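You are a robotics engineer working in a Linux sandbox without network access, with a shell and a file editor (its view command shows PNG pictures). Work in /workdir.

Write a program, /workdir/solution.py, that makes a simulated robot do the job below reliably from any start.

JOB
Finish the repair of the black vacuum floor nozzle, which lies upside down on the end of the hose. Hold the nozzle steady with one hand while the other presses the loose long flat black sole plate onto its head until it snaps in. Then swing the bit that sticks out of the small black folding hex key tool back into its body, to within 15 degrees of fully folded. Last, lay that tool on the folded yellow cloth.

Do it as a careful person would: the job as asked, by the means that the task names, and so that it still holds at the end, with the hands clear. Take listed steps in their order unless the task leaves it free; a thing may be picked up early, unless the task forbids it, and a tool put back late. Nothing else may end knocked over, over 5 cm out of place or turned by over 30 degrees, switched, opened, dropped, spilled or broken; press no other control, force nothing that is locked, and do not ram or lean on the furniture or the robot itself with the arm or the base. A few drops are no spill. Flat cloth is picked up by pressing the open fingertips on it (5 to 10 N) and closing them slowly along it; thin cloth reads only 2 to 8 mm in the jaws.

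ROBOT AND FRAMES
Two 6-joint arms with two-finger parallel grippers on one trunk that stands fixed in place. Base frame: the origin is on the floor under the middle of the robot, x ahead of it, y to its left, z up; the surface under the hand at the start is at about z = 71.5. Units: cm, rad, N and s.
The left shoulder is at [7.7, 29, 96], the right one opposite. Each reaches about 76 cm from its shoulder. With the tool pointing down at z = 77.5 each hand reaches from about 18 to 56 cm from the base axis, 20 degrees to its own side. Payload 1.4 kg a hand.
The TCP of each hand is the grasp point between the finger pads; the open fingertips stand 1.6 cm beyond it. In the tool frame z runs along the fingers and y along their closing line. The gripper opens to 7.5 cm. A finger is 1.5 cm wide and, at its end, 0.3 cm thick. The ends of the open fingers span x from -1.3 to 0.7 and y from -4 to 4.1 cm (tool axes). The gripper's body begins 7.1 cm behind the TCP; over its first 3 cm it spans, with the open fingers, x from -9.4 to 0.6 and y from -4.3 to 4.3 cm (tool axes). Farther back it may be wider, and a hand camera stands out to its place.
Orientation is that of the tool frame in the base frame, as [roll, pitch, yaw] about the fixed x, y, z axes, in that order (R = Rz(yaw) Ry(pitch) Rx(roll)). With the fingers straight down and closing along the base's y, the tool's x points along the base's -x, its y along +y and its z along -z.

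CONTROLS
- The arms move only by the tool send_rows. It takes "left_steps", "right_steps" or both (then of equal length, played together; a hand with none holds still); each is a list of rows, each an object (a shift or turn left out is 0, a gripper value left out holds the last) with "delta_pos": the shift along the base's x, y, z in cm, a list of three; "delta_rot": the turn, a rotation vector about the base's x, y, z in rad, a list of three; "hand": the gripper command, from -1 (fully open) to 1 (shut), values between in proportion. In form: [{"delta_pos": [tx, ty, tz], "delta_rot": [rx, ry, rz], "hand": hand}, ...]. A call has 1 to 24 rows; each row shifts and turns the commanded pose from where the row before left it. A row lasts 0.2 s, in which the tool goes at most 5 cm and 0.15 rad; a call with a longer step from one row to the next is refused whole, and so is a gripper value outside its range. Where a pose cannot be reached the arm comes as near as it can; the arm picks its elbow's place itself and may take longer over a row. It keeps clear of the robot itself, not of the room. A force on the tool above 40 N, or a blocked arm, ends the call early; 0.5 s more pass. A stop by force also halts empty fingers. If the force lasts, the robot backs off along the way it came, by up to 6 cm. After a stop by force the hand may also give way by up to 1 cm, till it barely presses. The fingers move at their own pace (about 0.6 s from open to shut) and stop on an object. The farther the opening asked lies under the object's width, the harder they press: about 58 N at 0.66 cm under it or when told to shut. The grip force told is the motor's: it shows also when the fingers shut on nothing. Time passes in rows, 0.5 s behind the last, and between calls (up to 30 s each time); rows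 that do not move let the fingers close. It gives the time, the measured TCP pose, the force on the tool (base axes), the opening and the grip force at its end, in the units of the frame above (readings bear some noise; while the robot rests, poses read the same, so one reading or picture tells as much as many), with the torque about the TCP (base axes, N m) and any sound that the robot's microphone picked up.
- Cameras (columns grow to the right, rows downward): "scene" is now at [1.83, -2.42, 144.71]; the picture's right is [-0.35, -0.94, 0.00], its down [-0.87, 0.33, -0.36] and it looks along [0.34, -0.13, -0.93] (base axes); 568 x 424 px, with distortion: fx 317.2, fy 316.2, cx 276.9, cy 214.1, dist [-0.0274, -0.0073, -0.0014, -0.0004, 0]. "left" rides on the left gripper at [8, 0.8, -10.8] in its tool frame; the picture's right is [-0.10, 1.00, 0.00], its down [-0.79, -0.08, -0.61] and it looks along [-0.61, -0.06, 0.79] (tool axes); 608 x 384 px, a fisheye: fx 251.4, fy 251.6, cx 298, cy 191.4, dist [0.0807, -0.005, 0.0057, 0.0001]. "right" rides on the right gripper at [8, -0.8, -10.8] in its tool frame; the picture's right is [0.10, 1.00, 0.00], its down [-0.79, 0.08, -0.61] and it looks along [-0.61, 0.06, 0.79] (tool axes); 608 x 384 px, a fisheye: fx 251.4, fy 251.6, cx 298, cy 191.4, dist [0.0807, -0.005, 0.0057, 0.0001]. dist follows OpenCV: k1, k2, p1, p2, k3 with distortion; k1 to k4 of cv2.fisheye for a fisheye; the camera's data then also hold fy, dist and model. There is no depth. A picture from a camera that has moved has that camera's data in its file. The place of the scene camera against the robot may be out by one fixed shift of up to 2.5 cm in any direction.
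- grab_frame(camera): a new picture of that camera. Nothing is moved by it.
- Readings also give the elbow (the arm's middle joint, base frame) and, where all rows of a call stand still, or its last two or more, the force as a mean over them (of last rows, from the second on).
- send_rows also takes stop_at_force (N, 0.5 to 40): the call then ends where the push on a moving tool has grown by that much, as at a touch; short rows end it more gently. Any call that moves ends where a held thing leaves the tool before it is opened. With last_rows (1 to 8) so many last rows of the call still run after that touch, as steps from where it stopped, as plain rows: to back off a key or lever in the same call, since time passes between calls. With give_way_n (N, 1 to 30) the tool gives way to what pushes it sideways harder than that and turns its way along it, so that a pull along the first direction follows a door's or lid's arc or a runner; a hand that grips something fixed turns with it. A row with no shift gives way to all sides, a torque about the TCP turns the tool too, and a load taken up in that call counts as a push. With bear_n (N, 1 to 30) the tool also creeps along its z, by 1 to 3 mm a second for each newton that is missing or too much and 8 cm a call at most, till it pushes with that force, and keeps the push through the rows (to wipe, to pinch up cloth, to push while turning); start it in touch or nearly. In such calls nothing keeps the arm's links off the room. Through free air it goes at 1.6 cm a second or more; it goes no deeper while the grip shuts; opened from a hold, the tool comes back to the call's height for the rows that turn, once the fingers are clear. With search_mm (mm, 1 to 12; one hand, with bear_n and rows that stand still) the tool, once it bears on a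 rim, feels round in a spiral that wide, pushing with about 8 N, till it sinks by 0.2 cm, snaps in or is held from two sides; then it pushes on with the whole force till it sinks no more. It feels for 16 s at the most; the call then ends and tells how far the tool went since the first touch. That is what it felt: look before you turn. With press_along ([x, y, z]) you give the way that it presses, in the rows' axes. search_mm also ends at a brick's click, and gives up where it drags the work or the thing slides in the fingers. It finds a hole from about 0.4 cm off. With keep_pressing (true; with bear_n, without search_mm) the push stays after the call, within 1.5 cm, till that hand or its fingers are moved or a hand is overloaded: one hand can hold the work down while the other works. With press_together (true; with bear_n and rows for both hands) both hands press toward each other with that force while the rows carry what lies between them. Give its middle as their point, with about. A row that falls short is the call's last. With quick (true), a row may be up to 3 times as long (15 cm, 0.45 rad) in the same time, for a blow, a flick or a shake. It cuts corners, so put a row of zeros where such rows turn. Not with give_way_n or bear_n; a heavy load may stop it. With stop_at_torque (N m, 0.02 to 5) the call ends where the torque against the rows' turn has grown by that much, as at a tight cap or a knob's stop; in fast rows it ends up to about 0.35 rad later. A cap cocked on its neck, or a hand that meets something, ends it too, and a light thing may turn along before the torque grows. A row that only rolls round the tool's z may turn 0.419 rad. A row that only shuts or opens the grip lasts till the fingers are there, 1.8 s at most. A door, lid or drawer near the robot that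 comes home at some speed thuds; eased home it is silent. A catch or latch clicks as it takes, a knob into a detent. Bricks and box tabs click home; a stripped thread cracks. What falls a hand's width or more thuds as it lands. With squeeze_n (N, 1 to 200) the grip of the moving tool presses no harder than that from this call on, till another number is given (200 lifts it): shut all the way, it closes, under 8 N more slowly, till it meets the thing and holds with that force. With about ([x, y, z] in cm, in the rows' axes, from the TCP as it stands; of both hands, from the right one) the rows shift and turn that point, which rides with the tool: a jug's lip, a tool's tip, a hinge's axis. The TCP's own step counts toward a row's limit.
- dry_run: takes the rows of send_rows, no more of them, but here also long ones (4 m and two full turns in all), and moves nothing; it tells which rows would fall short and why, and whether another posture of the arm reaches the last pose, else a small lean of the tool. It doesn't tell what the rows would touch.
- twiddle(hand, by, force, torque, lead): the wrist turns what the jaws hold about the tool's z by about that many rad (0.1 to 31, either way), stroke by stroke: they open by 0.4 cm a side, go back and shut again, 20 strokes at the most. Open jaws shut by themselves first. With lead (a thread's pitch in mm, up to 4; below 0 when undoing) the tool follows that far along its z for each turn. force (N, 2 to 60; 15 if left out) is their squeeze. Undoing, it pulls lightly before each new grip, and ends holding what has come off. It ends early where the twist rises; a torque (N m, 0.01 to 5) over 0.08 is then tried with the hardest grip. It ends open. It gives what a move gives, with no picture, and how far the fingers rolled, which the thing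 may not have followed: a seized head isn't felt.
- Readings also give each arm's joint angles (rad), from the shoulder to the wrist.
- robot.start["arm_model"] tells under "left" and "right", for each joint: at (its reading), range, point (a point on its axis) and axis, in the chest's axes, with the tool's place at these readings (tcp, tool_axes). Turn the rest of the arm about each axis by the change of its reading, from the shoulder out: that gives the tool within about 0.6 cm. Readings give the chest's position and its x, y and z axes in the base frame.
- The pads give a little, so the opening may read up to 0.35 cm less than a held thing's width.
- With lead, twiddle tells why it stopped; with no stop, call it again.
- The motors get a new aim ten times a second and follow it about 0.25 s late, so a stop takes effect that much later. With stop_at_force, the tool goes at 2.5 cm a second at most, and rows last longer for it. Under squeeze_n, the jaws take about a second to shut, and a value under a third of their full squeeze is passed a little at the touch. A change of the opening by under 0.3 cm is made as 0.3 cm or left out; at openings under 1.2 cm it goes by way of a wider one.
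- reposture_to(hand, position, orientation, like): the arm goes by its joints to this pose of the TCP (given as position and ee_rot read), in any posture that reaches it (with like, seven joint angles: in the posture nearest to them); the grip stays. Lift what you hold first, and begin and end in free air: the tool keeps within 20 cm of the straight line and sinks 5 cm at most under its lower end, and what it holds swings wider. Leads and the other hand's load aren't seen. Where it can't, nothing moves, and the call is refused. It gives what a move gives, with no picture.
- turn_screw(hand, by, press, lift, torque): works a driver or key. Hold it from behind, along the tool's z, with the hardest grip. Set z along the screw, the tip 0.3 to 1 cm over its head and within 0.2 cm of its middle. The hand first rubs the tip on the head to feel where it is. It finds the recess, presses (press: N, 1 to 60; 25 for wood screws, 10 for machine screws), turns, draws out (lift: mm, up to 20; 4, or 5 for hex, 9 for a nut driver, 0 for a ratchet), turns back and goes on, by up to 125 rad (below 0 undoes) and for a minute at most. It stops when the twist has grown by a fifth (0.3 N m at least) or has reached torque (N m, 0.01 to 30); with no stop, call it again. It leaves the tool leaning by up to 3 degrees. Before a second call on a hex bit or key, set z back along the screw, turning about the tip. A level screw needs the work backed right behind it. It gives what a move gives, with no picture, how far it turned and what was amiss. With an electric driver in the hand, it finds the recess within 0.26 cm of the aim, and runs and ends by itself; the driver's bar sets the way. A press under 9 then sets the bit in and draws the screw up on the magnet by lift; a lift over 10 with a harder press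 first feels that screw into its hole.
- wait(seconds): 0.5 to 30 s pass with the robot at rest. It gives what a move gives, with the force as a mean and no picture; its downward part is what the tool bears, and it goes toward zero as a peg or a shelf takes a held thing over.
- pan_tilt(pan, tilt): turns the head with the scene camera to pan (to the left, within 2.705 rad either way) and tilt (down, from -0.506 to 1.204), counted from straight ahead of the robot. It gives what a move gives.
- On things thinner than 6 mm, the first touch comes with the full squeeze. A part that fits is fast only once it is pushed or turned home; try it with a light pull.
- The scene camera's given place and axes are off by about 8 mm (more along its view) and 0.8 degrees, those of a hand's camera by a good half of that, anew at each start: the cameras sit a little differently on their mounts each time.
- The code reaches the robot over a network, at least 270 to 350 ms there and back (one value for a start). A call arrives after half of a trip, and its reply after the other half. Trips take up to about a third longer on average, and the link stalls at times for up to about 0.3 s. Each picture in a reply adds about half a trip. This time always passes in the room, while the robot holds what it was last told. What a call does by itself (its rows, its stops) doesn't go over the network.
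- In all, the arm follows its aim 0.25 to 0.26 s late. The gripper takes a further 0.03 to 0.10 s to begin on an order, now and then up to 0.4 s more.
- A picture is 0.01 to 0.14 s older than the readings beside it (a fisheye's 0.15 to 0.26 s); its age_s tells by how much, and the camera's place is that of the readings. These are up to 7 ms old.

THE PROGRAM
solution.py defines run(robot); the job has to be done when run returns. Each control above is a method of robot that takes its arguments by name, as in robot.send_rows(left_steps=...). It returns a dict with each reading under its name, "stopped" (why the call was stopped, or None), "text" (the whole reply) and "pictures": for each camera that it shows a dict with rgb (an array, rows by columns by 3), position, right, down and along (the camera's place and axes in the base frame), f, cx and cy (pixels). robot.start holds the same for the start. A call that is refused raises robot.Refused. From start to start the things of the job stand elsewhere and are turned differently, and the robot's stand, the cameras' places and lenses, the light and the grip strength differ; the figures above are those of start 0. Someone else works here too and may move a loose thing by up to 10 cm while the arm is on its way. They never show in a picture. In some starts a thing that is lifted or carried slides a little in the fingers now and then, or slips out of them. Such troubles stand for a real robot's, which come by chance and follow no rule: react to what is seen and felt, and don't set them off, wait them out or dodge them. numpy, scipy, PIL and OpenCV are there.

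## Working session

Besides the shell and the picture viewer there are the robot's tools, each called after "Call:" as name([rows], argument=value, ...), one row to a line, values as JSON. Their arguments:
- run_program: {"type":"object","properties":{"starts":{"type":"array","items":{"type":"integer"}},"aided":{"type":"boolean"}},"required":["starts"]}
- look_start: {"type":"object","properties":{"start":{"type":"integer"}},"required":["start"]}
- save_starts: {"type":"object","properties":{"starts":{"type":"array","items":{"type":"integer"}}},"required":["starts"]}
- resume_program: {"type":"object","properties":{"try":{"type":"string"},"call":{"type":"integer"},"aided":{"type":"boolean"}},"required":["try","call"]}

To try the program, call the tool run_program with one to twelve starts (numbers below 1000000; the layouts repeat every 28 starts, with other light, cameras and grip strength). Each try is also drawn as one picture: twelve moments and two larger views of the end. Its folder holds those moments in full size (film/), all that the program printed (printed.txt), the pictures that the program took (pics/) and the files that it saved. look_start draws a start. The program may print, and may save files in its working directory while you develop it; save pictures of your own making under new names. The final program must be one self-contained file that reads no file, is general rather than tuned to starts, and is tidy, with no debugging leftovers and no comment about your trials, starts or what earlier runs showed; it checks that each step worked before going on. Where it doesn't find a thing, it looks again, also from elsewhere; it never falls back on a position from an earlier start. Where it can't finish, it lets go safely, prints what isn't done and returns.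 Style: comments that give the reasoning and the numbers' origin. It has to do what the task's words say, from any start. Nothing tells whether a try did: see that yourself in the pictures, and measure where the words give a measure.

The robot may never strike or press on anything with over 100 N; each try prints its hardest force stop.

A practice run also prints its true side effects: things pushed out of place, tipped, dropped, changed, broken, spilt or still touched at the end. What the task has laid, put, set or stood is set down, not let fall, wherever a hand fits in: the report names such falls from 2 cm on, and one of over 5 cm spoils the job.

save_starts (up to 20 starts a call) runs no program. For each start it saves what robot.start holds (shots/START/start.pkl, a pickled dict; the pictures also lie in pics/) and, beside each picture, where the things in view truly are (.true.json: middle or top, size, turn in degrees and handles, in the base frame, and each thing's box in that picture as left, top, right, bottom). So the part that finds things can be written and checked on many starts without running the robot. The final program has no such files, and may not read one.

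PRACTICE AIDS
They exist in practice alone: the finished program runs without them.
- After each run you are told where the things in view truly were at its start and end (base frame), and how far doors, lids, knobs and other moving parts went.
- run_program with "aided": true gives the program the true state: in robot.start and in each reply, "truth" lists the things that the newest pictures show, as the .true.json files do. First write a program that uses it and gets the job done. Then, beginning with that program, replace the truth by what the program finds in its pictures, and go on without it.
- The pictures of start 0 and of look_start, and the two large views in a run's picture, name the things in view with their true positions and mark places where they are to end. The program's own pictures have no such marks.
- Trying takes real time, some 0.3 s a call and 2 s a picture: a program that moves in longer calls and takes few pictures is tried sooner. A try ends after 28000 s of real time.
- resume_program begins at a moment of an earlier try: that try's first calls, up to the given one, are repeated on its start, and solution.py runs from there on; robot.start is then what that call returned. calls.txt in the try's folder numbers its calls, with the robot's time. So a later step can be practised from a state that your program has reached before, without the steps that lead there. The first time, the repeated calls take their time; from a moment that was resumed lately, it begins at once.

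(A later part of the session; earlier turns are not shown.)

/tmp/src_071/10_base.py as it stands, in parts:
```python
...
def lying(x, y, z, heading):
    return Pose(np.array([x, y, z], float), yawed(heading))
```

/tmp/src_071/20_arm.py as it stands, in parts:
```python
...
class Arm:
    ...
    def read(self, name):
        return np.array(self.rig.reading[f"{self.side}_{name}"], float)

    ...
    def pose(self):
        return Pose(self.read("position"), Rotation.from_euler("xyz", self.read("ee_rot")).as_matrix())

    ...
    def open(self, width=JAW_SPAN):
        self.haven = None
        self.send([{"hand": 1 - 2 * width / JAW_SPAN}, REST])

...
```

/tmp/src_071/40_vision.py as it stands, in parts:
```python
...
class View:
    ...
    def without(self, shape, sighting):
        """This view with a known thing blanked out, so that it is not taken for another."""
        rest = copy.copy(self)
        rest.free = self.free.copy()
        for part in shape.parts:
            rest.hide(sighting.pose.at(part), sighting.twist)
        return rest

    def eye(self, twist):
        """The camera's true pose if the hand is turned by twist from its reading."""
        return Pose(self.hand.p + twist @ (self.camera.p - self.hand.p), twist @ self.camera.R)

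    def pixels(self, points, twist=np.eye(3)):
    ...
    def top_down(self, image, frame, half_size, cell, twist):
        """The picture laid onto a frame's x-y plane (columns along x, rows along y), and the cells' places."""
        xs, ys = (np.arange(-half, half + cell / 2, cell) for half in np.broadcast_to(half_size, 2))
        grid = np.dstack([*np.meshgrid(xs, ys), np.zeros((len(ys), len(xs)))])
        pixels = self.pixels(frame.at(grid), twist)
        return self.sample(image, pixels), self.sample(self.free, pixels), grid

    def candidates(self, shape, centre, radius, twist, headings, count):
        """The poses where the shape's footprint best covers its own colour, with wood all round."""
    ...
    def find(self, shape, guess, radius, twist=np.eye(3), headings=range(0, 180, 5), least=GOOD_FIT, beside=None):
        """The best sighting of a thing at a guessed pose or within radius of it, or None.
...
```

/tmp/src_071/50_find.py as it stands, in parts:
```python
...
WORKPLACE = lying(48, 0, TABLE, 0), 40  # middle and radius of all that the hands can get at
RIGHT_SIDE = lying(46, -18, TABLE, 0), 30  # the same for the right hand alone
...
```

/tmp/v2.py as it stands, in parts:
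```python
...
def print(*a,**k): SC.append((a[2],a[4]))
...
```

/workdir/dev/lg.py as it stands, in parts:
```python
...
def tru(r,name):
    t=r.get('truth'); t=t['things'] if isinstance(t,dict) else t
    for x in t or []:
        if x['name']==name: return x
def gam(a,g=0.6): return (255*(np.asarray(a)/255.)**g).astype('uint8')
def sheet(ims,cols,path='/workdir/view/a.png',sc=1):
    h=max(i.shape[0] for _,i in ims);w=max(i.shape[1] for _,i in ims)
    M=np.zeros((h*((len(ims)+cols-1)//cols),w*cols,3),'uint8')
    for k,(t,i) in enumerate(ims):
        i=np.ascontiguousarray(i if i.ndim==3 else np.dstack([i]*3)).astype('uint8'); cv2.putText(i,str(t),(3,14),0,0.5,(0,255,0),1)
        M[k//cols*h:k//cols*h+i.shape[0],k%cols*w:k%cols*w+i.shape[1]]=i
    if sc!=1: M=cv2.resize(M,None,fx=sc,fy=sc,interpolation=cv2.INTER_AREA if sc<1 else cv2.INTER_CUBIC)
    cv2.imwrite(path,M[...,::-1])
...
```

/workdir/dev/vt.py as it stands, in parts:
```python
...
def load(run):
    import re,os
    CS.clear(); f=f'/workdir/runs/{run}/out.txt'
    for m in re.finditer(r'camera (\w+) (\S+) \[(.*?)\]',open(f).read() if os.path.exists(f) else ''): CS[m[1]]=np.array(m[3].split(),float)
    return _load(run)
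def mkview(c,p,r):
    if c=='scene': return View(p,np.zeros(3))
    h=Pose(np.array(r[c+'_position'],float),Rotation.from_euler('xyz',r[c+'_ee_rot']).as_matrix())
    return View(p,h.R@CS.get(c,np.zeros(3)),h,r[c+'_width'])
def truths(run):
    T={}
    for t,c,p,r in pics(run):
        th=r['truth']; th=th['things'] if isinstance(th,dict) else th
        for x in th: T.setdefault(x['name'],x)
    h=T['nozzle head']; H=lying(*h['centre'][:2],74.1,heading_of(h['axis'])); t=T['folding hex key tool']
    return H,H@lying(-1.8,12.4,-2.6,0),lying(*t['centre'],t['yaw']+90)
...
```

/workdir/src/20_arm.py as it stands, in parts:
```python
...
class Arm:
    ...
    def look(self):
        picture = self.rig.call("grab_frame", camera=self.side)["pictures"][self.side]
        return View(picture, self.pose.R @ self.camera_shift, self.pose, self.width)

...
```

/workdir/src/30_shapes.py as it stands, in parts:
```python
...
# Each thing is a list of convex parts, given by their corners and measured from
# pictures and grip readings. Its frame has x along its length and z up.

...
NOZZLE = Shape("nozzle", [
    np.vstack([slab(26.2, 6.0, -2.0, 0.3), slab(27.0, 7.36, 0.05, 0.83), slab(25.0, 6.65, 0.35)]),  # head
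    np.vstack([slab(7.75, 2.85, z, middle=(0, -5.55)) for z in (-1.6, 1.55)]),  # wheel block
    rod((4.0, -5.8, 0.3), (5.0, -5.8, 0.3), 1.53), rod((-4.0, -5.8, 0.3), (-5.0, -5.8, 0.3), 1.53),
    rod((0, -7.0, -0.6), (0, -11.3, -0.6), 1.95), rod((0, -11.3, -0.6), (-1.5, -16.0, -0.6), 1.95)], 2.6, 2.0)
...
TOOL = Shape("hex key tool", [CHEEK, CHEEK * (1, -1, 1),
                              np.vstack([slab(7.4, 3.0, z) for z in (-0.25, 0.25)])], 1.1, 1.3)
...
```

```bash
cd /workdir; cat > /tmp/t6.py <<'E'
exec(open('/workdir/dev/vt.py').read())
L=load(sys.argv[1]); last=None
for i,(t,n,k,o) in enumerate(L):
    x=tru(o,'folded cleaning cloth') if isinstance(o,dict) and o.get('truth') else None
    if x:
        c=np.array(x['centre'])
        if last is not None and np.linalg.norm(c-last)>0.25: print(i,t,n,(c-last)[:2],o.get('right_force'))
        last=c
E
for s in 71007 71002 71015 71016 71019; do echo $s; python3 /tmp/t6.py 072_start$s; done; awk '/drop at call 468/,0' runs/072_start71002/out.txt | cut -c1-170
```

```text
71007
100 open<dev_run send_rows [-0.4 -0.5] [3.8, 2.7, -2.0]
132 rise<carry_tool send_rows [-0.8 -0.6] [-0.4, 0.3, -3.2]
184 shut<grasp_tool send_rows [ 0.  -0.4] [-1.5, -1.0, 3.2]
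192 open<dev_run send_rows [-0.2 -0.2] [-2.9, -2.7, -0.3]
219 shut<grasp_tool send_rows [-0.2 -0.2] [-0.2, -0.4, 6.3]
222 rise<carry_tool send_rows [-0.7 -0.5] [-0.5, -1.1, -3.2]
263 shut<grasp_tool send_rows [ 0.1 -0.3] [-1.0, 0.1, 2.4]
270 put_back<park send_rows [0. 0.] [-4.5, -0.1, 13.0]
310 put_back<park send_rows [0.1 0. ] [-1.8, 1.7, 11.1]
71002
186 shut<grasp_tool send_rows [-0.3  0. ] [-1.0, -0.2, 3.1]
189 rise<carry_tool send_rows [-0.7 -0.5] [0.0, -0.1, -3.7]
205 rise<put_back send_rows [0. 0.] [-0.6, 0.0, -4.3]
208 put_back<park send_rows [0.1 0. ] [-3.5, -0.3, 14.2]
209 open<put_back send_rows [0. 0.] [0.3, 1.2, -0.9]
316 open<set_down send_rows [ 0.2 -0.6] [-0.1, -0.3, 0.4]
71015
172 settle<poise send_rows [-0.4 -0.4] [-3.5, -1.3, 2.7]
190 open<set_down send_rows [-0.1  0.4] [-0.3, -0.6, 4.3]
292 grasp_tool<lay_tool send_rows [-0.2 -0.3] [-3.9, -1.3, 5.5]
448 grasp_tool<lay_tool send_rows [-0.3 -0.5] [-0.4, 0.4, 7.0]
461 open<set_down send_rows [ 0.1 -0.4] [-1.6, -0.3, 4.1]
581 grasp_tool<lay_tool send_rows [-0.5 -0.8] [-2.4, -0.3, 3.3]
71016
181 open<set_down send_rows [0.  0.4] [-2.7, 0.3, 4.1]
430 open<dev_run send_rows [ 0.7 -2.2] [-4.4, -0.6, -0.7]
473 open<set_down send_rows [-0.1  0.4] [-3.9, 0.3, 2.8]
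503 shut<grasp_tool send_rows [ 0.1 -0.3] [-2.2, -0.4, 3.5]
71019
105 open<dev_run send_rows [-0.9 -1.1] [-2.1, -1.1, -0.6]
139 rise<carry_tool send_rows [-0.4 -0.3] [-0.4, 0.7, -3.6]
149 open<set_down send_rows [ 0.1 -0.5] [0.3, -0.3, 1.2]
293 shut<grasp_tool send_rows [0.  0.2] [-1.1, -0.2, 7.2]
295 rise<carry_tool send_rows [-0.7 -0.4] [-0.6, -0.3, -3.8]
516 rise<carry_tool send_rows [-0.2 -0.2] [0.6, -0.4, -4.5]
drop at call 468: off 1.8 skew 40 tilt 34 z 73.6
474 scene cloth 0.96 [ 34.5 -27.5  73.5] 40.0 tw [0. 0. 0.] err [-0.61 -1.64  0.  ] -4.0
476 scene hex key tool 0.80 [ 44.12 -24.31  72.58] 166.5 tw [0. 0. 0.] err [ 0.16 -0.57 -1.02] 3.5
482 askew 2.0 hex key tool 0.88 [ 44.39 -25.51  73.74] 143.5 tw [  0.5   0.8 -19.5] err [-0.45  0.5   0.14] -19.5
TROUBLE the hex key tool did not lie flat
496 scene hex key tool 0.72 [ 44.15 -23.66  72.55] 169.9 tw [0. 0. 0.] err [ 0.5  -0.41 -0.95] 7.9
502 tool hex key tool 0.64 [ 46.71 -24.45  71.84] 142.6 tw [ -1.9   2.5 -16.7] err [-2.18 -0.44 -1.66] -19.4
   bit [0.05 0.23] (np.True_, np.False_) True
   spot [ 41.71 -13.45  71.84] -73 -98 [ 5.74 13.81  3.44 39.34] 93
510 lost hex key tool 0.37 [ 45.76 -24.66  73.06] -39.8 tw [  1.5  -1.8 -16.5] err [-1.34  0.05 -0.44] -21.8
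TROUBLE the hex key tool is no longer where the right hand saw it
516 scene hex key tool 0.72 [ 44.21 -23.67  72.56] 169.8 tw [0. 0. 0.] err [ 0.44 -0.41 -0.94] 7.8
522 tool hex key tool 0.65 [ 46.78 -24.37  71.88] 141.9 tw [ -2.6   2.4 -17.8] err [-2.23 -0.54 -1.62] -20.1
   bit [0.06 0.2 ] (np.True_, np.False_) True
   spot [ 39.78 -12.37  71.88] -70 -98 [ 4.55 14.27  3.04 38.09] 315
530 lost hex key tool 0.39 [ 45.59 -24.56  73.13] -40.8 tw [  2.3  -2.3 -17.6] err [-1.15  0.01 -0.37] -22.8
TROUBLE the hex key tool is no longer where the right hand saw it
536 scene hex key tool 0.72 [ 44.19 -23.7   72.55] 170.5 tw [0. 0. 0.] err [ 0.45 -0.38 -0.95] 8.5
542 tool hex key tool 0.65 [ 46.56 -24.39  72.05] 139.3 tw [ -3.    0.6 -18.8] err [-2.02 -0.46 -1.45] -22.7
   bit [0.17 0.22] (np.True_, np.False_) True
   spot [ 40.56 -13.39  72.05] -72 -98 [ 5.02 13.33  2.68 38.34] 207
550 lost hex key tool 0.38 [ 45.45 -24.47  73.25] -41.3 tw [  2.6  -0.3 -18.7] err [-0.98 -0.04 -0.25] -23.3
TROUBLE the hex key tool is no longer where the right hand saw it
556 scene hex key tool 0.72 [ 44.24 -23.52  72.59] 164.9 tw [ 0.  0. -0.] err [ 0.46 -0.57 -0.91] 2.9
562 tool hex key tool 0.54 [ 45.9  -24.54  72.8 ] 140.5 tw [ -3.6   1.9 -19.7] err [-1.43 -0.11 -0.7 ] -21.5
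   bit [0.05 0.25] (np.True_, np.False_) True
TROUBLE there is no room on the table to fold the bit
570 scene hex key tool 0.72 [ 44.18 -23.67  72.56] 169.8 tw [0. 0. 0.] err [ 0.47 -0.41 -0.94] 7.8
576 tool hex key tool 0.47 [ 45.84 -24.62  73.17] 141.5 tw [ -4.2   2.5 -19.8] err [-1.4  -0.01 -0.33] -20.5
   bit [0.07 0.22] (np.True_, np.False_) True
TROUBLE there is no room on the table to fold the bit
584 scene hex key tool 0.74 [ 44.19 -23.69  72.55] 170.2 tw [0. 0. 0.] err [ 0.46 -0.39 -0.95] 8.2
590 tool hex key tool 0.48 [ 45.91 -24.48  73.17] 141.2 tw [ -4.8   2.4 -20. ] err [-1.42 -0.17 -0.33] -20.8
   bit [0.08 0.23] (np.True_, np.False_) True
TROUBLE there is no room on the table to fold the bit
```

```bash
cd /workdir; awk '/drop at call 103/,/drop at call 433/' runs/072_start71016/out.txt | cut -c1-170; echo; awk '/drop at call 187/,0' runs/072_start71019/out.txt | cut -c1-170
```

```text
drop at call 103: off 2.7 skew 90 tilt 18 z 73.5
109 scene cloth 0.90 [ 48.5 -23.   73.5] 0.0 tw [0. 0. 0.] err [-1.  -1.5  0. ] -90.0
111 scene hex key tool 0.84 [ 53.39 -13.67  72.4 ] -80.8 tw [0. 0. 0.] err [-0.12 -0.31 -1.1 ] 10.2
TROUBLE the right hand does not see the hex key tool near [ 53. -14.  72.]
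121 scene cloth 0.90 [ 48.5 -23.   73.5] 0.0 tw [0. 0. 0.] err [-1.  -1.5  0. ] -90.0
125 high hex key tool 0.81 [ 65.67 -28.62  73.86] 97.6 tw [ 2.  -1.   1.1] err [14.6  12.23  0.36] 8.6
TROUBLE the right hand does not see the hex key tool near [ 66. -29.  74.]
135 scene cloth 0.90 [ 48.5 -23.   73.5] 0.0 tw [0. 0. 0.] err [-1.  -1.5  0. ] -90.0
137 scene hex key tool 0.85 [ 54.38 -13.24  72.45] -81.3 tw [ 0.  0. -0.] err [-0.57  0.67 -1.05] 9.7
143 tool hex key tool 0.50 [ 54.52 -12.4   72.64] 104.6 tw [ 1.3 -5.7 -3.8] err [-1.41  0.8  -0.86] 15.6
   bit [-0.02 -0.01] (np.True_, np.True_) False
146 lost hex key tool 0.40 [ 53.19 -12.67  72.81] -81.6 tw [-1.9  5.4 -3.2] err [-1.12 -0.53 -0.69] 9.4
TROUBLE the hex key tool is no longer where the right hand saw it
152 scene cloth 0.90 [ 48.5 -23.   73.5] 0.0 tw [0. 0. 0.] err [-1.  -1.5  0. ] -90.0
154 scene hex key tool 0.87 [ 54.35 -13.3   72.43] -80.4 tw [0. 0. 0.] err [-0.51  0.65 -1.07] 10.6
160 tool hex key tool 0.48 [ 54.55 -12.15  72.86] -77.6 tw [-1.3  7.5 -4.8] err [-1.67  0.82 -0.64] 13.4
   bit [-0.01 -0.01] (np.True_, np.True_) False
163 near hex key tool 0.63 [ 53.48 -11.01  72.42] 86.5 tw [ 3.2 -9.2 -3.3] err [-2.79 -0.27 -1.08] -2.5
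   felt [-0.1   0.29  0.29] [-1.9 -1.6  7.3]
   hold 0.73 0.16
   hold 0.16 0.06
177 cloth cloth 0.48 [ 49.5 -22.5  73.5] 10.0 tw [ 9.7  0.9 -3.3] err [-1.5 -0.5  0. ] -80.0
180 setdown TRUE bit 13.1 ([47.9, -22.8, 75.2], 97.0, 10)
187 tool hex key tool 0.89 [ 48.12 -21.56  75.2 ] 9.7 tw [ 9.6 -1.2 -2.7] err [-0.47 -1.2   0.6 ] 2.7
   bit [0.01 0.01] (np.True_, np.True_) False
193 scene hex key tool 0.79 [ 49.42 -22.52  72.4 ] -172.2 tw [ 0.  0. -0.] err [-1.64 -0.08 -2.2 ] 0.8
199 tool hex key tool 0.89 [ 47.94 -21.63  75.27] 10.8 tw [ 9.2 -1.8 -2.3] err [-0.29 -1.14  0.67] 3.8
   bit [ 0.   -0.01] (np.False_, np.True_) False
202 tool hex key tool 0.88 [ 48.11 -21.26  75.22] 10.7 tw [ 8.9 -1.5 -2.2] err [-0.5  -1.49  0.62] 3.7
   bit [-0.01 -0.01] (np.True_, np.True_) False
205 near hex key tool 0.72 [ 48.25 -21.71  74.99] 10.7 tw [ 9.3 -3.1 -2.1] err [-0.58 -1.03  0.39] 3.7
   felt [-0.17  0.06  0.18] [-1.4 -1.1  3.2]
   hold 0.78 0.08
   hold 0.58 0.18
drop at call 225: off 0.9 skew -20 tilt 35 z 73.6
231 scene cloth 0.87 [ 48.5 -23.   73.5] 0.0 tw [0. 0. 0.] err [-0.7 -1.6  0. ] -90.0
233 scene hex key tool 0.70 [ 50.79 -14.61  72.72] 174.1 tw [ 0. -0.  0.] err [-0.43 -0.73 -0.88] -0.9
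239 tool hex key tool 0.51 [ 53.52 -11.83  71.83] 1.9 tw [10.6 -2.8 -0.5] err [-2.9  -3.74 -1.77] 6.9
   bit [0.1  0.03] (np.False_, np.False_) False
242 tool hex key tool 0.63 [ 51.09 -13.39  72.53] 179.9 tw [-10.4   1.6  -1.4] err [-0.62 -1.97 -1.07] 4.9
   bit [0.06 0.1 ] (np.True_, np.False_) True
245 tool hex key tool 0.48 [ 50.62 -13.55  74.47] 0.6 tw [ 9.9 -2.1 -0.9] err [-0.17 -1.77  0.87] 5.6
   bit [0.   0.05] (np.False_, np.True_) True
248 askew 2.0 hex key tool 0.81 [ 50.97 -14.54  73.97] 179.8 tw [-5.   0.1 -1. ] err [-0.61 -0.82  0.37] 4.8
TROUBLE the hex key tool did not lie flat
261 scene hex key tool 0.72 [ 50.15 -12.23  72.68] -177.5 tw [ 0. -0. -0.] err [ 0.26 -0.47  0.08] 3.5
267 tool hex key tool 0.55 [ 49.59 -13.11  75.98] -179.2 tw [-8.7  0.9 -1.8] err [0.8  0.43 3.38] 1.8
   bit [0.   0.03] (np.True_, np.True_) True
270 near hex key tool 0.53 [ 49.54 -12.81  76.36] 1.3 tw [ 8.5 -0.3 -1.9] err [0.86 0.13 3.76] 2.3
   bridge [-1.91 -0.21 -3.78] [-3.2 -2.2  2. ]
TROUBLE the fingertips did not land on the hex key tool's back
287 scene hex key tool 0.72 [ 48.79 -13.31  72.67] 179.3 tw [-0. -0.  0.] err [1.6  0.64 0.07] 0.3
293 tool hex key tool 0.52 [ 49.24 -13.21  75.54] 177.8 tw [-7.2 -1.4 -3.2] err [1.15 0.53 2.94] -1.2
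   bit [-0.01  0.02] (np.True_, np.True_) True
296 near hex key tool 0.56 [ 49.34 -13.01  76.1 ] -0.5 tw [ 7.3  1.2 -3.3] err [1.05 0.33 3.5 ] 0.5
   bridge [-1.85 -0.41 -3.37] [0.8 0.3 2.8]
TROUBLE the fingertips did not land on the hex key tool's back
311 high hex key tool 0.65 [75.33 -2.93 72.37] 105.9 tw [-0.9 -0.2  0. ] err [-24.76 -10.21  -0.23] -73.1
TROUBLE the right hand cannot reach [75. -7. 82.]
322 scene hex key tool 0.70 [ 48.65 -13.25  72.67] 178.0 tw [-0. -0. -0.] err [1.74 0.58 0.07] -1.0
328 tool hex key tool 0.54 [ 49.34 -13.41  75.24] 176.1 tw [-5.8 -2.2 -4.4] err [1.05 0.73 2.64] -2.9
   bit [-0.01  0.01] (np.True_, np.True_) True
331 near hex key tool 0.52 [ 49.27 -13.27  75.96] -2.3 tw [ 5.9  2.1 -4.5] err [1.12 0.59 3.36] -1.3
   bridge [-2.11 -0.44 -3.2 ] [3.2 1.1 3.4]
TROUBLE the fingertips did not land on the hex key tool's back
342 scene hex key tool 0.61 [ 50.09 -12.35  72.9 ] -0.1 tw [-0.  0.  0.] err [ 0.31 -0.35  0.3 ] 0.9
348 tool hex key tool 0.56 [ 49.51 -13.48  75.28] 172.4 tw [-4.6 -3.9 -7.4] err [0.88 0.8  2.68] -6.6
   bit [0.01 0.01] (np.True_, np.True_) True
351 near hex key tool 0.57 [ 49.32 -13.39  75.83] 174.2 tw [-4.9 -3.5 -7.5] err [1.06 0.71 3.23] -4.8
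   bridge [-2.24 -0.46 -3.11] [8.4 2.4 2.9]
TROUBLE the fingertips did not land on the hex key tool's back
362 scene hex key tool 0.75 [ 50.22 -12.24  72.65] 4.4 tw [-0. -0. -0.] err [ 0.19 -0.45  0.05] 5.4
368 tool hex key tool 0.63 [ 51.12 -11.49  72.69] -3.3 tw [ 5.2  1.4 -7.1] err [-0.69 -1.22  0.09] -2.3
   bit [0.02 0.  ] (np.True_, np.True_) False
371 near hex key tool 0.57 [ 50.75 -11.58  72.25] -2.6 tw [ 4.7  0.8 -7.2] err [-0.33 -1.12 -0.35] -1.6
   bridge [-0.13  0.04  0.27] [-2.8 -1.2 13.8]
380 fingertip TRUE bit 8.8 ([50.4, -12.7, 72.6], 89.0, 1)
386 scene cloth 0.93 [ 48.5 -23.   73.5] 0.0 tw [0. 0. 0.] err [-0.7 -1.6  0. ] -90.0
388 scene hex key tool 0.76 [ 50.29 -12.5   72.67] -1.2 tw [-0.  0.  0.] err [ 0.11 -0.2   0.07] -0.2
394 tool hex key tool 0.65 [ 51.36 -11.58  72.59] 176.9 tw [-4.5 -0.2 -7.6] err [-0.94 -1.14 -0.01] -2.1
   bit [0.   0.04] (np.True_, np.True_) False
397 lost hex key tool 0.44 [ 48.49 -12.39  75.  ] -3.7 tw [ 4.6 -0.3 -7.6] err [ 1.91 -0.28  2.4 ] -2.7
TROUBLE the hex key tool is no longer where the right hand saw it
405 scene hex key tool 0.68 [ 50.14 -12.38  72.76] 2.0 tw [-0.  0. -0.] err [ 0.27 -0.31  0.16] 3.0
411 tool hex key tool 0.63 [ 51.51 -11.65  72.62] 176.9 tw [-4.4  0.3 -8.1] err [-1.09 -1.07  0.02] -2.1
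   bit [0.   0.02] (np.True_, np.True_) False
414 near hex key tool 0.46 [ 48.25 -12.45  75.12] -4.4 tw [ 4.5  0.1 -8. ] err [ 2.15 -0.21  2.52] -3.4
   felt [-0.51 -0.21 -0.62] [0.5 0.9 2.1]
   hold 0.67 0.14
   hold 0.3 0.13
drop at call 433: off 7.3 skew 40 tilt 1 z 72.6

drop at call 187: off -0.1 skew 0 tilt 35 z 73.6
193 scene cloth 0.91 [ 33.  -29.   73.5] 50.0 tw [0. 0. 0.] err [ 0.73 -1.75  0.  ] 1.0
195 scene hex key tool 0.73 [ 42.52 -27.19  72.56] 141.0 tw [-0.  0.  0.] err [ 0.32  0.52 -1.04] 1.0
201 askew 2.0 hex key tool 0.88 [ 43.41 -27.5   73.55] 130.3 tw [ -2.5   0.1 -11.2] err [-0.56  0.19 -0.05] -9.7
TROUBLE the hex key tool did not lie flat
215 scene hex key tool 0.72 [ 43.2  -26.78  72.56] 141.3 tw [-0.  0.  0.] err [ 0.13  0.46 -1.04] 0.3
221 askew 2.0 hex key tool 0.84 [ 44.02 -26.96  73.43] 131.3 tw [ -2.2  -0.  -11.2] err [-0.62  0.1  -0.17] -9.7
TROUBLE the hex key tool did not lie flat
234 scene hex key tool 0.69 [ 43.35 -26.37  72.52] 142.0 tw [-0.  0. -0.] err [ 0.34  0.47 -1.08] -1.0
240 askew 2.0 hex key tool 0.88 [ 44.34 -26.77  73.44] 131.9 tw [ -2.    0.6 -11.2] err [-0.69  0.19 -0.16] -11.1
TROUBLE the hex key tool did not lie flat
254 scene hex key tool 0.70 [ 43.88 -25.5   72.64] 142.7 tw [-0. -0.  0.] err [ 0.59  0.42 -0.86] -1.3
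260 askew 2.0 hex key tool 0.84 [ 44.58 -26.44  73.44] 133.4 tw [  0.7   1.3 -11.1] err [-0.53  0.77 -0.06] -10.6
TROUBLE the hex key tool did not lie flat
274 scene hex key tool 0.75 [ 44.04 -24.96  72.75] 140.3 tw [-0. -0.  0.] err [ 0.76  0.42 -0.55] -1.7
280 tool hex key tool 0.76 [ 45.94 -25.6   72.5 ] 130.8 tw [ -3.7   1.1 -10.9] err [-1.13 -0.25 -0.8 ] -11.2
   bit [0.01 0.25] (np.True_, np.False_) True
   spot [ 47.94 -21.6   72.5 ] -87 -98 [ 5.77  7.88  3.91 42.78] 3
288 near hex key tool 0.58 [ 44.86 -24.94  73.42] -49.4 tw [  4.8  -4.7 -10.8] err [ 0.13 -0.11  0.12] -11.4
   felt [-0.03  0.1   0.43] [-2.1 -0.4  7.8]
   hold 0.83 0.22
   hold 0.72 0.27
301 high TRUE bit 0.1 ([47.5, -21.8, 80.3], 12.0, 9)
302 pitched TRUE bit 0.2 ([47.2, -15.9, 83.0], 16.0, 93)
303 start TRUE bit 0.2 ([47.3, -15.6, 82.6], 16.0, 95)
   tip [-0.26 -0.24 -1.5 ] [ 0.9  0.2 -0.6] [-0.43 -0.37 -1.91]
TROUBLE the right hand is at the end of its reach
313 scene hex key tool 0.85 [ 47.35 -21.24  72.32] 105.1 tw [-0.  0.  0.] err [ 0.59  0.83 -0.28] 0.1
319 tool hex key tool 0.84 [ 49.56 -22.16  72.71] 95.6 tw [ -5.9  -0.2 -10. ] err [-0.87 -1.07  0.11] -9.4
   bit [0.03 0.05] (np.True_, np.True_) False
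322 near hex key tool 0.84 [ 49.   -21.44  72.4 ] -84.7 tw [  4.7   0.5 -10. ] err [-0.03 -0.71 -0.2 ] -9.7
   bridge [-0.1   0.12  0.32] [-3.5 -1.7 14.8]
327 fingertip TRUE bit 0.2 ([48.3, -21.5, 72.6], 15.0, 1)
333 scene cloth 0.92 [ 32.5 -29.5  73.5] 50.0 tw [0. 0. 0.] err [ 0.81 -1.55  0.  ] 1.0
335 scene hex key tool 0.89 [ 47.36 -21.26  72.33] 105.2 tw [-0.  0.  0.] err [ 0.47  0.84 -0.27] 0.2
341 tool hex key tool 0.89 [ 49.28 -22.04  72.58] 95.7 tw [-4.3 -0.7 -9.2] err [-0.78 -0.81 -0.02] -9.3
   bit [0.02 0.05] (np.True_, np.True_) False
344 near hex key tool 0.71 [ 48.47 -21.49  72.84] -83.6 tw [ 4.  -1.8 -9.2] err [-0.04 -0.16  0.24] -8.6
   felt [-0.04 -0.11 -0.03] [-2.5 -0.9  7.7]
   hold 0.51 0.04
   hold 0.51 0.18
360 cloth cloth 0.46 [ 33.5 -31.5  73.5] 40.0 tw [-3.7 -2.3 -9.2] err [1.67 0.52 0.  ] -9.0
363 setdown TRUE bit 0.3 ([33.3, -31.3, 74.6], 101.0, 6)
369 tool hex key tool 0.74 [ 33.45 -32.17  75.57] 178.7 tw [ -0.1   4.8 -12.1] err [0.02 0.88 0.97] -12.3
   bit [ 0.   -0.02] (np.True_, np.True_) False
381 scene hex key tool 0.93 [ 32.86 -31.42  72.42] 11.0 tw [-0.  0.  0.] err [ 0.46  0.04 -2.18] -0.0
387 tool hex key tool 0.74 [ 33.45 -32.03  75.54] -1.1 tw [  0.2  -4.9 -12.2] err [-0.01  0.75  0.94] -12.1
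   bit [-0.03  0.01] (np.True_, np.True_) False
390 near hex key tool 0.72 [ 33.68 -31.72  75.21] 178.6 tw [ -0.5   5.1 -12.2] err [-0.29  0.49  0.61] -12.4
   felt [ 0.73 -0.1  -0.38] [0.3 0.  1.8]
   hold 0.81 0.04
   hold 0.47 -0.01
drop at call 406: off 4.0 skew 20 tilt 90 z 73.5
412 scene cloth 0.92 [ 32.5 -29.5  73.5] 50.0 tw [0. 0. 0.] err [ 0.88 -1.62  0.  ] 1.0
414 scene hex key tool 0.87 [ 41.73 -21.79  73.32] 171.4 tw [-0.  0. -0.] err [-1.06 -0.65 -0.18] 42.4
420 askew 2.0 hex key tool 0.88 [ 43.41 -23.17  73.22] 155.0 tw [ -1.4   1.4 -17. ] err [ 1.07 -0.21 -0.28] 26.0
TROUBLE the hex key tool did not lie flat
434 scene hex key tool 0.86 [ 41.69 -21.79  73.33] 172.1 tw [-0.  0.  0.] err [-0.95 -0.86 -0.17] 53.1
440 askew 2.0 hex key tool 0.86 [ 43.48 -23.05  73.31] 157.6 tw [ -1.3   1.7 -14.5] err [ 1.03  0.1  -0.19] 38.6
TROUBLE the hex key tool did not lie flat
454 scene hex key tool 0.85 [ 41.76 -21.8   73.34] 171.8 tw [-0.  0.  0.] err [-0.89 -0.82 -0.16] 53.8
460 askew 2.0 hex key tool 0.85 [ 43.55 -22.98  73.37] 160.2 tw [ -1.1   2.2 -12.3] err [ 0.99  0.21 -0.13] 42.2
TROUBLE the hex key tool did not lie flat
474 scene hex key tool 0.73 [ 42.16 -19.52  72.46] 169.5 tw [-0.  0. -0.] err [-1.21  0.27 -0.14] -0.5
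480 tool hex key tool 0.87 [ 44.37 -20.91  72.44] 157.1 tw [ -1.3   3.8 -14.1] err [ 1.22 -0.71 -0.16] -12.9
   bit [ 0.07 -0.02] (np.True_, np.True_) True
483 near hex key tool 0.82 [ 44.01 -20.    72.27] 156.8 tw [ -0.7   2.9 -14.1] err [ 0.69  0.13 -0.33] -13.2
   bridge [-0.32 -0.06 -0.37] [-2.  -1.   9.7]
490 fingertip TRUE bit -0.0 ([43.3, -20.0, 72.6], -100.0, 179)
496 scene cloth 0.92 [ 32.5 -29.5  73.5] 50.0 tw [0. 0. 0.] err [ 0.88 -1.62  0.  ] 1.0
498 scene hex key tool 0.76 [ 42.28 -19.57  72.44] 170.0 tw [-0.  0.  0.] err [-1.07  0.25 -0.16] 0.0
504 tool hex key tool 0.91 [ 44.11 -21.01  72.22] 154.6 tw [ -0.2   2.7 -15.7] err [ 0.98 -0.85 -0.38] -15.4
   bit [ 0.08 -0.01] (np.True_, np.True_) True
507 near hex key tool 0.78 [ 43.88 -20.4   72.72] 154.5 tw [ -0.5   4.7 -15.7] err [ 0.64 -0.29  0.12] -15.5
   felt [ 0.52  0.39 -0.09] [-3.8 -0.7  7.4]
   hold 0.83 0.22
   hold 0.74 0.21
521 cloth cloth 0.45 [ 33.5 -31.5  73.5] 40.0 tw [ -4.   -2.4 -15.7] err [1.45 0.47 0.  ] -9.0
524 setdown TRUE bit -0.0 ([33.1, -31.4, 74.7], -74.0, 175)
530 tool hex key tool 0.75 [ 33.29 -32.4   75.49] 0.0 tw [ -0.2  -5.8 -15.8] err [-0.19 -0.98  0.89] -16.0
   bit [-0.02  0.01] (np.True_, np.True_) True
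drop at call 550: off -5.9 skew 20 tilt 179 z 74.6
552 scene cloth 0.75 [ 32.5 -29.5  73.5] 50.0 tw [0. 0. 0.] err [ 0.59 -1.74  0.  ] 1.0
TROUBLE the hex key tool is not to be seen
570 scene cloth 0.75 [ 32.5 -29.5  73.5] 50.0 tw [0. 0. 0.] err [ 0.59 -1.74  0.  ] 1.0
578 scene hex key tool 0.91 [ 32.63 -31.64  72.42] -166.5 tw [ 0.  0. -0.] err [-0.62 -0.08 -2.18] -2.5
584 tool hex key tool 0.80 [ 33.36 -32.36  75.56] 0.1 tw [  0.6  -6.5 -15.8] err [-0.11 -0.96  0.96] -15.9
   bit [-0.02  0.03] (np.True_, np.True_) True
```

```bash
cd /workdir; cat > /tmp/t7.py <<'E'
exec(open('/workdir/dev/vt.py').read())
L=load(sys.argv[1]); a,b=int(sys.argv[2]),int(sys.argv[3]); last={}; ims=[]; T=None
for i,(t,n,k,o) in enumerate(L):
    last={**last,**o}
    T=tru(o,'folding hex key tool') or T if o.get('truth') else T
    if n=='grab_frame' and a<=i<=b:
        c=k['camera']; p=o['pictures'][c]; v=mkview(c,p,last); g=lying(*T['centre'],T['yaw']+90)
        real=v.mottled; v.mottled=lambda *a:True
        f=v.find(TOOL,g,3,least=0.1)
        if f:
            green=v.top_down(v.rgb[...,1],f.pose,(3.8,1.6),0.1,f.twist)[0]
            print(i,t,c,round(f.score,2),f.pose.p,np.percentile(green,[10,95])/v.wood_colour[1],real(f,False),round(float(v.detail),3))
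        x,y=v.pixels(np.array(T['centre'])).astype(int); r=60; x=max(x,r);y=max(y,r)
        ims.append((i,cv2.resize(gam(p['rgb'],0.8)[y-r:y+r,x-r:x+r],(300,300),interpolation=cv2.INTER_CUBIC)))
sheet(ims[:12],4)
E
python3 /tmp/t7.py 072_start71019 530 585
```

```text
530 look_at_tool<lay_tool right 0.65 [ 32.95 -31.73  75.35] [0.34 2.1 ] True 0.283
534 scan<dev_run scene 0.94 [ 32.94 -32.41  72.47] [0.56 2.56] True 0.133
536 scan<survey scene 0.94 [ 32.97 -32.41  72.47] [0.56 2.56] True 0.135
538 survey<dev_run right 0.37 [ 34.5  -32.78  72.62] [0.   1.44] True 0.096
542 scan<survey scene 0.94 [ 32.6  -31.59  72.48] [0.64 2.28] True 0.116
544 survey<dev_run right 0.82 [ 33.93 -32.25  73.59] [0.   2.13] True 0.125
548 scan<survey scene 0.92 [ 33.57 -33.    72.57] [0.49 2.49] True 0.179
550 scan<survey scene 0.97 [ 32.5  -32.22  72.45] [0.46 2.38] True 0.154
552 scan<survey scene 0.94 [ 32.86 -32.39  72.52] [0.62 2.49] True 0.137
554 scan<survey scene 0.94 [ 32.84 -32.39  72.53] [0.62 2.5 ] True 0.138
556 survey<lay_tool right 0.35 [ 34.58 -32.85  72.6 ] [0.   1.46] True 0.09
560 scan<survey scene 0.92 [ 32.56 -31.58  72.48] [0.58 2.44] True 0.114
562 survey<lay_tool right 0.8 [ 34.24 -32.8   73.35] [0.   2.23] True 0.124
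566 scan<survey scene 0.95 [ 33.52 -33.    72.59] [0.46 2.45] True 0.18
568 scan<survey scene 0.96 [ 32.46 -32.18  72.54] [0.48 2.51] True 0.154
570 scan<survey scene 0.9 [ 32.91 -32.39  72.52] [0.57 2.56] True 0.136
572 scan<survey scene 0.91 [ 32.91 -32.4   72.51] [0.56 2.55] True 0.138
574 survey<lay_tool right 0.38 [ 34.61 -32.81  72.6 ] [0.   1.52] True 0.094
578 scan<survey scene 0.93 [ 32.61 -31.65  72.42] [0.62 2.44] True 0.12
580 scan<lay_tool scene 0.95 [ 32.91 -32.42  72.48] [0.54 2.39] True 0.141
584 look_at_tool<lay_tool right 0.68 [ 32.93 -31.6   75.35] [0.33 2.13] True 0.286
```

View /workdir/view/a.png

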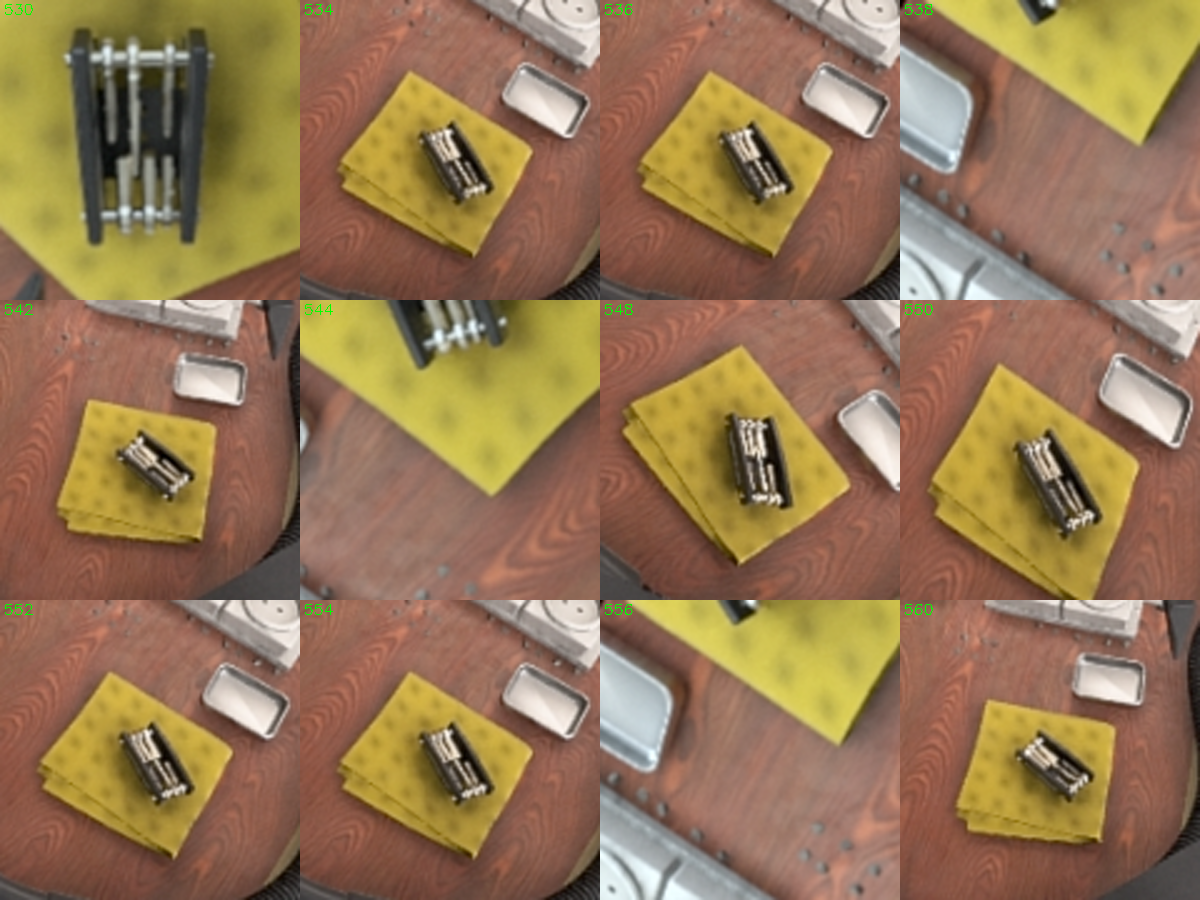

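```bash
cd /workdir; cat > /tmp/t8.py <<'E'
exec(open('/workdir/dev/vt.py').read())
L=load(sys.argv[1]); last={}; T=None; ims=[]
for i,(t,n,k,o) in enumerate(L):
    last={**last,**o}
    T=tru(o,'folding hex key tool') or T if o.get('truth') else T
    if n=='grab_frame' and str(i) in sys.argv[2:]:
        c=k['camera']; p=o['pictures'][c]; v=mkview(c,p,last)
        noz=v.find(NOZZLE,*WORKPLACE,headings=range(0,360,5)); print(i,'noz',noz and (noz.pose.p,noz.score))
        r=v.without(NOZZLE,noz) if noz else v
        cs=r.candidates(TOOL,RIGHT_SIDE[0].p,30,np.eye(3),range(0,180,5),60)
        print([(k,round(float(x.score),2),x.pose.p.round(1),x.pose.heading) for k,x in enumerate(cs) if np.linalg.norm((x.pose.p-T['centre'])[:2])<5],len(cs),[round(float(x.score),2) for x in cs[:21]])
        f=r.find(TOOL,*RIGHT_SIDE,least=0.3); print(f and (f.pose.p,f.score))
        x,y=v.pixels(np.array(T['centre'])).astype(int); q=50
        ims+=[(i,cv2.resize(a[y-q:y+q,x-q:x+q],(300,300),interpolation=cv2.INTER_NEAREST)) for a in (p['rgb'],np.clip(v.ground,0,1)*255,np.clip(v.yellow,0,1)*255)]
sheet(ims,3)
E
python3 /tmp/t8.py 072_start71019 536 578
```

```text
536 noz (array([49.36,  3.56, 73.61]), np.float64(0.9521276595744681))
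[(4, 0.55, array([ 32.2, -32.3,  72.6]), np.float64(135.0))] 31 [0.66, 0.63, 0.62, 0.59, 0.55, 0.48, 0.47, 0.42, 0.42, 0.36, 0.31, 0.3, 0.29, 0.29, 0.27, 0.27, 0.26, 0.25, 0.25, 0.23, 0.23]
(array([ 66.45, -30.09,  72.6 ]), np.float64(0.4628099173553719))
578 noz (array([49.02,  4.08, 73.43]), np.float64(0.8924731182795699))
[(5, 0.51, array([ 31.7, -31.8,  72.6]), np.float64(135.0))] 27 [0.68, 0.63, 0.62, 0.58, 0.53, 0.51, 0.48, 0.42, 0.37, 0.34, 0.32, 0.29, 0.27, 0.27, 0.26, 0.24, 0.23, 0.22, 0.22, 0.19, 0.18]
(array([ 32.63, -31.64,  72.42]), np.float64(0.9112903225806451))
```

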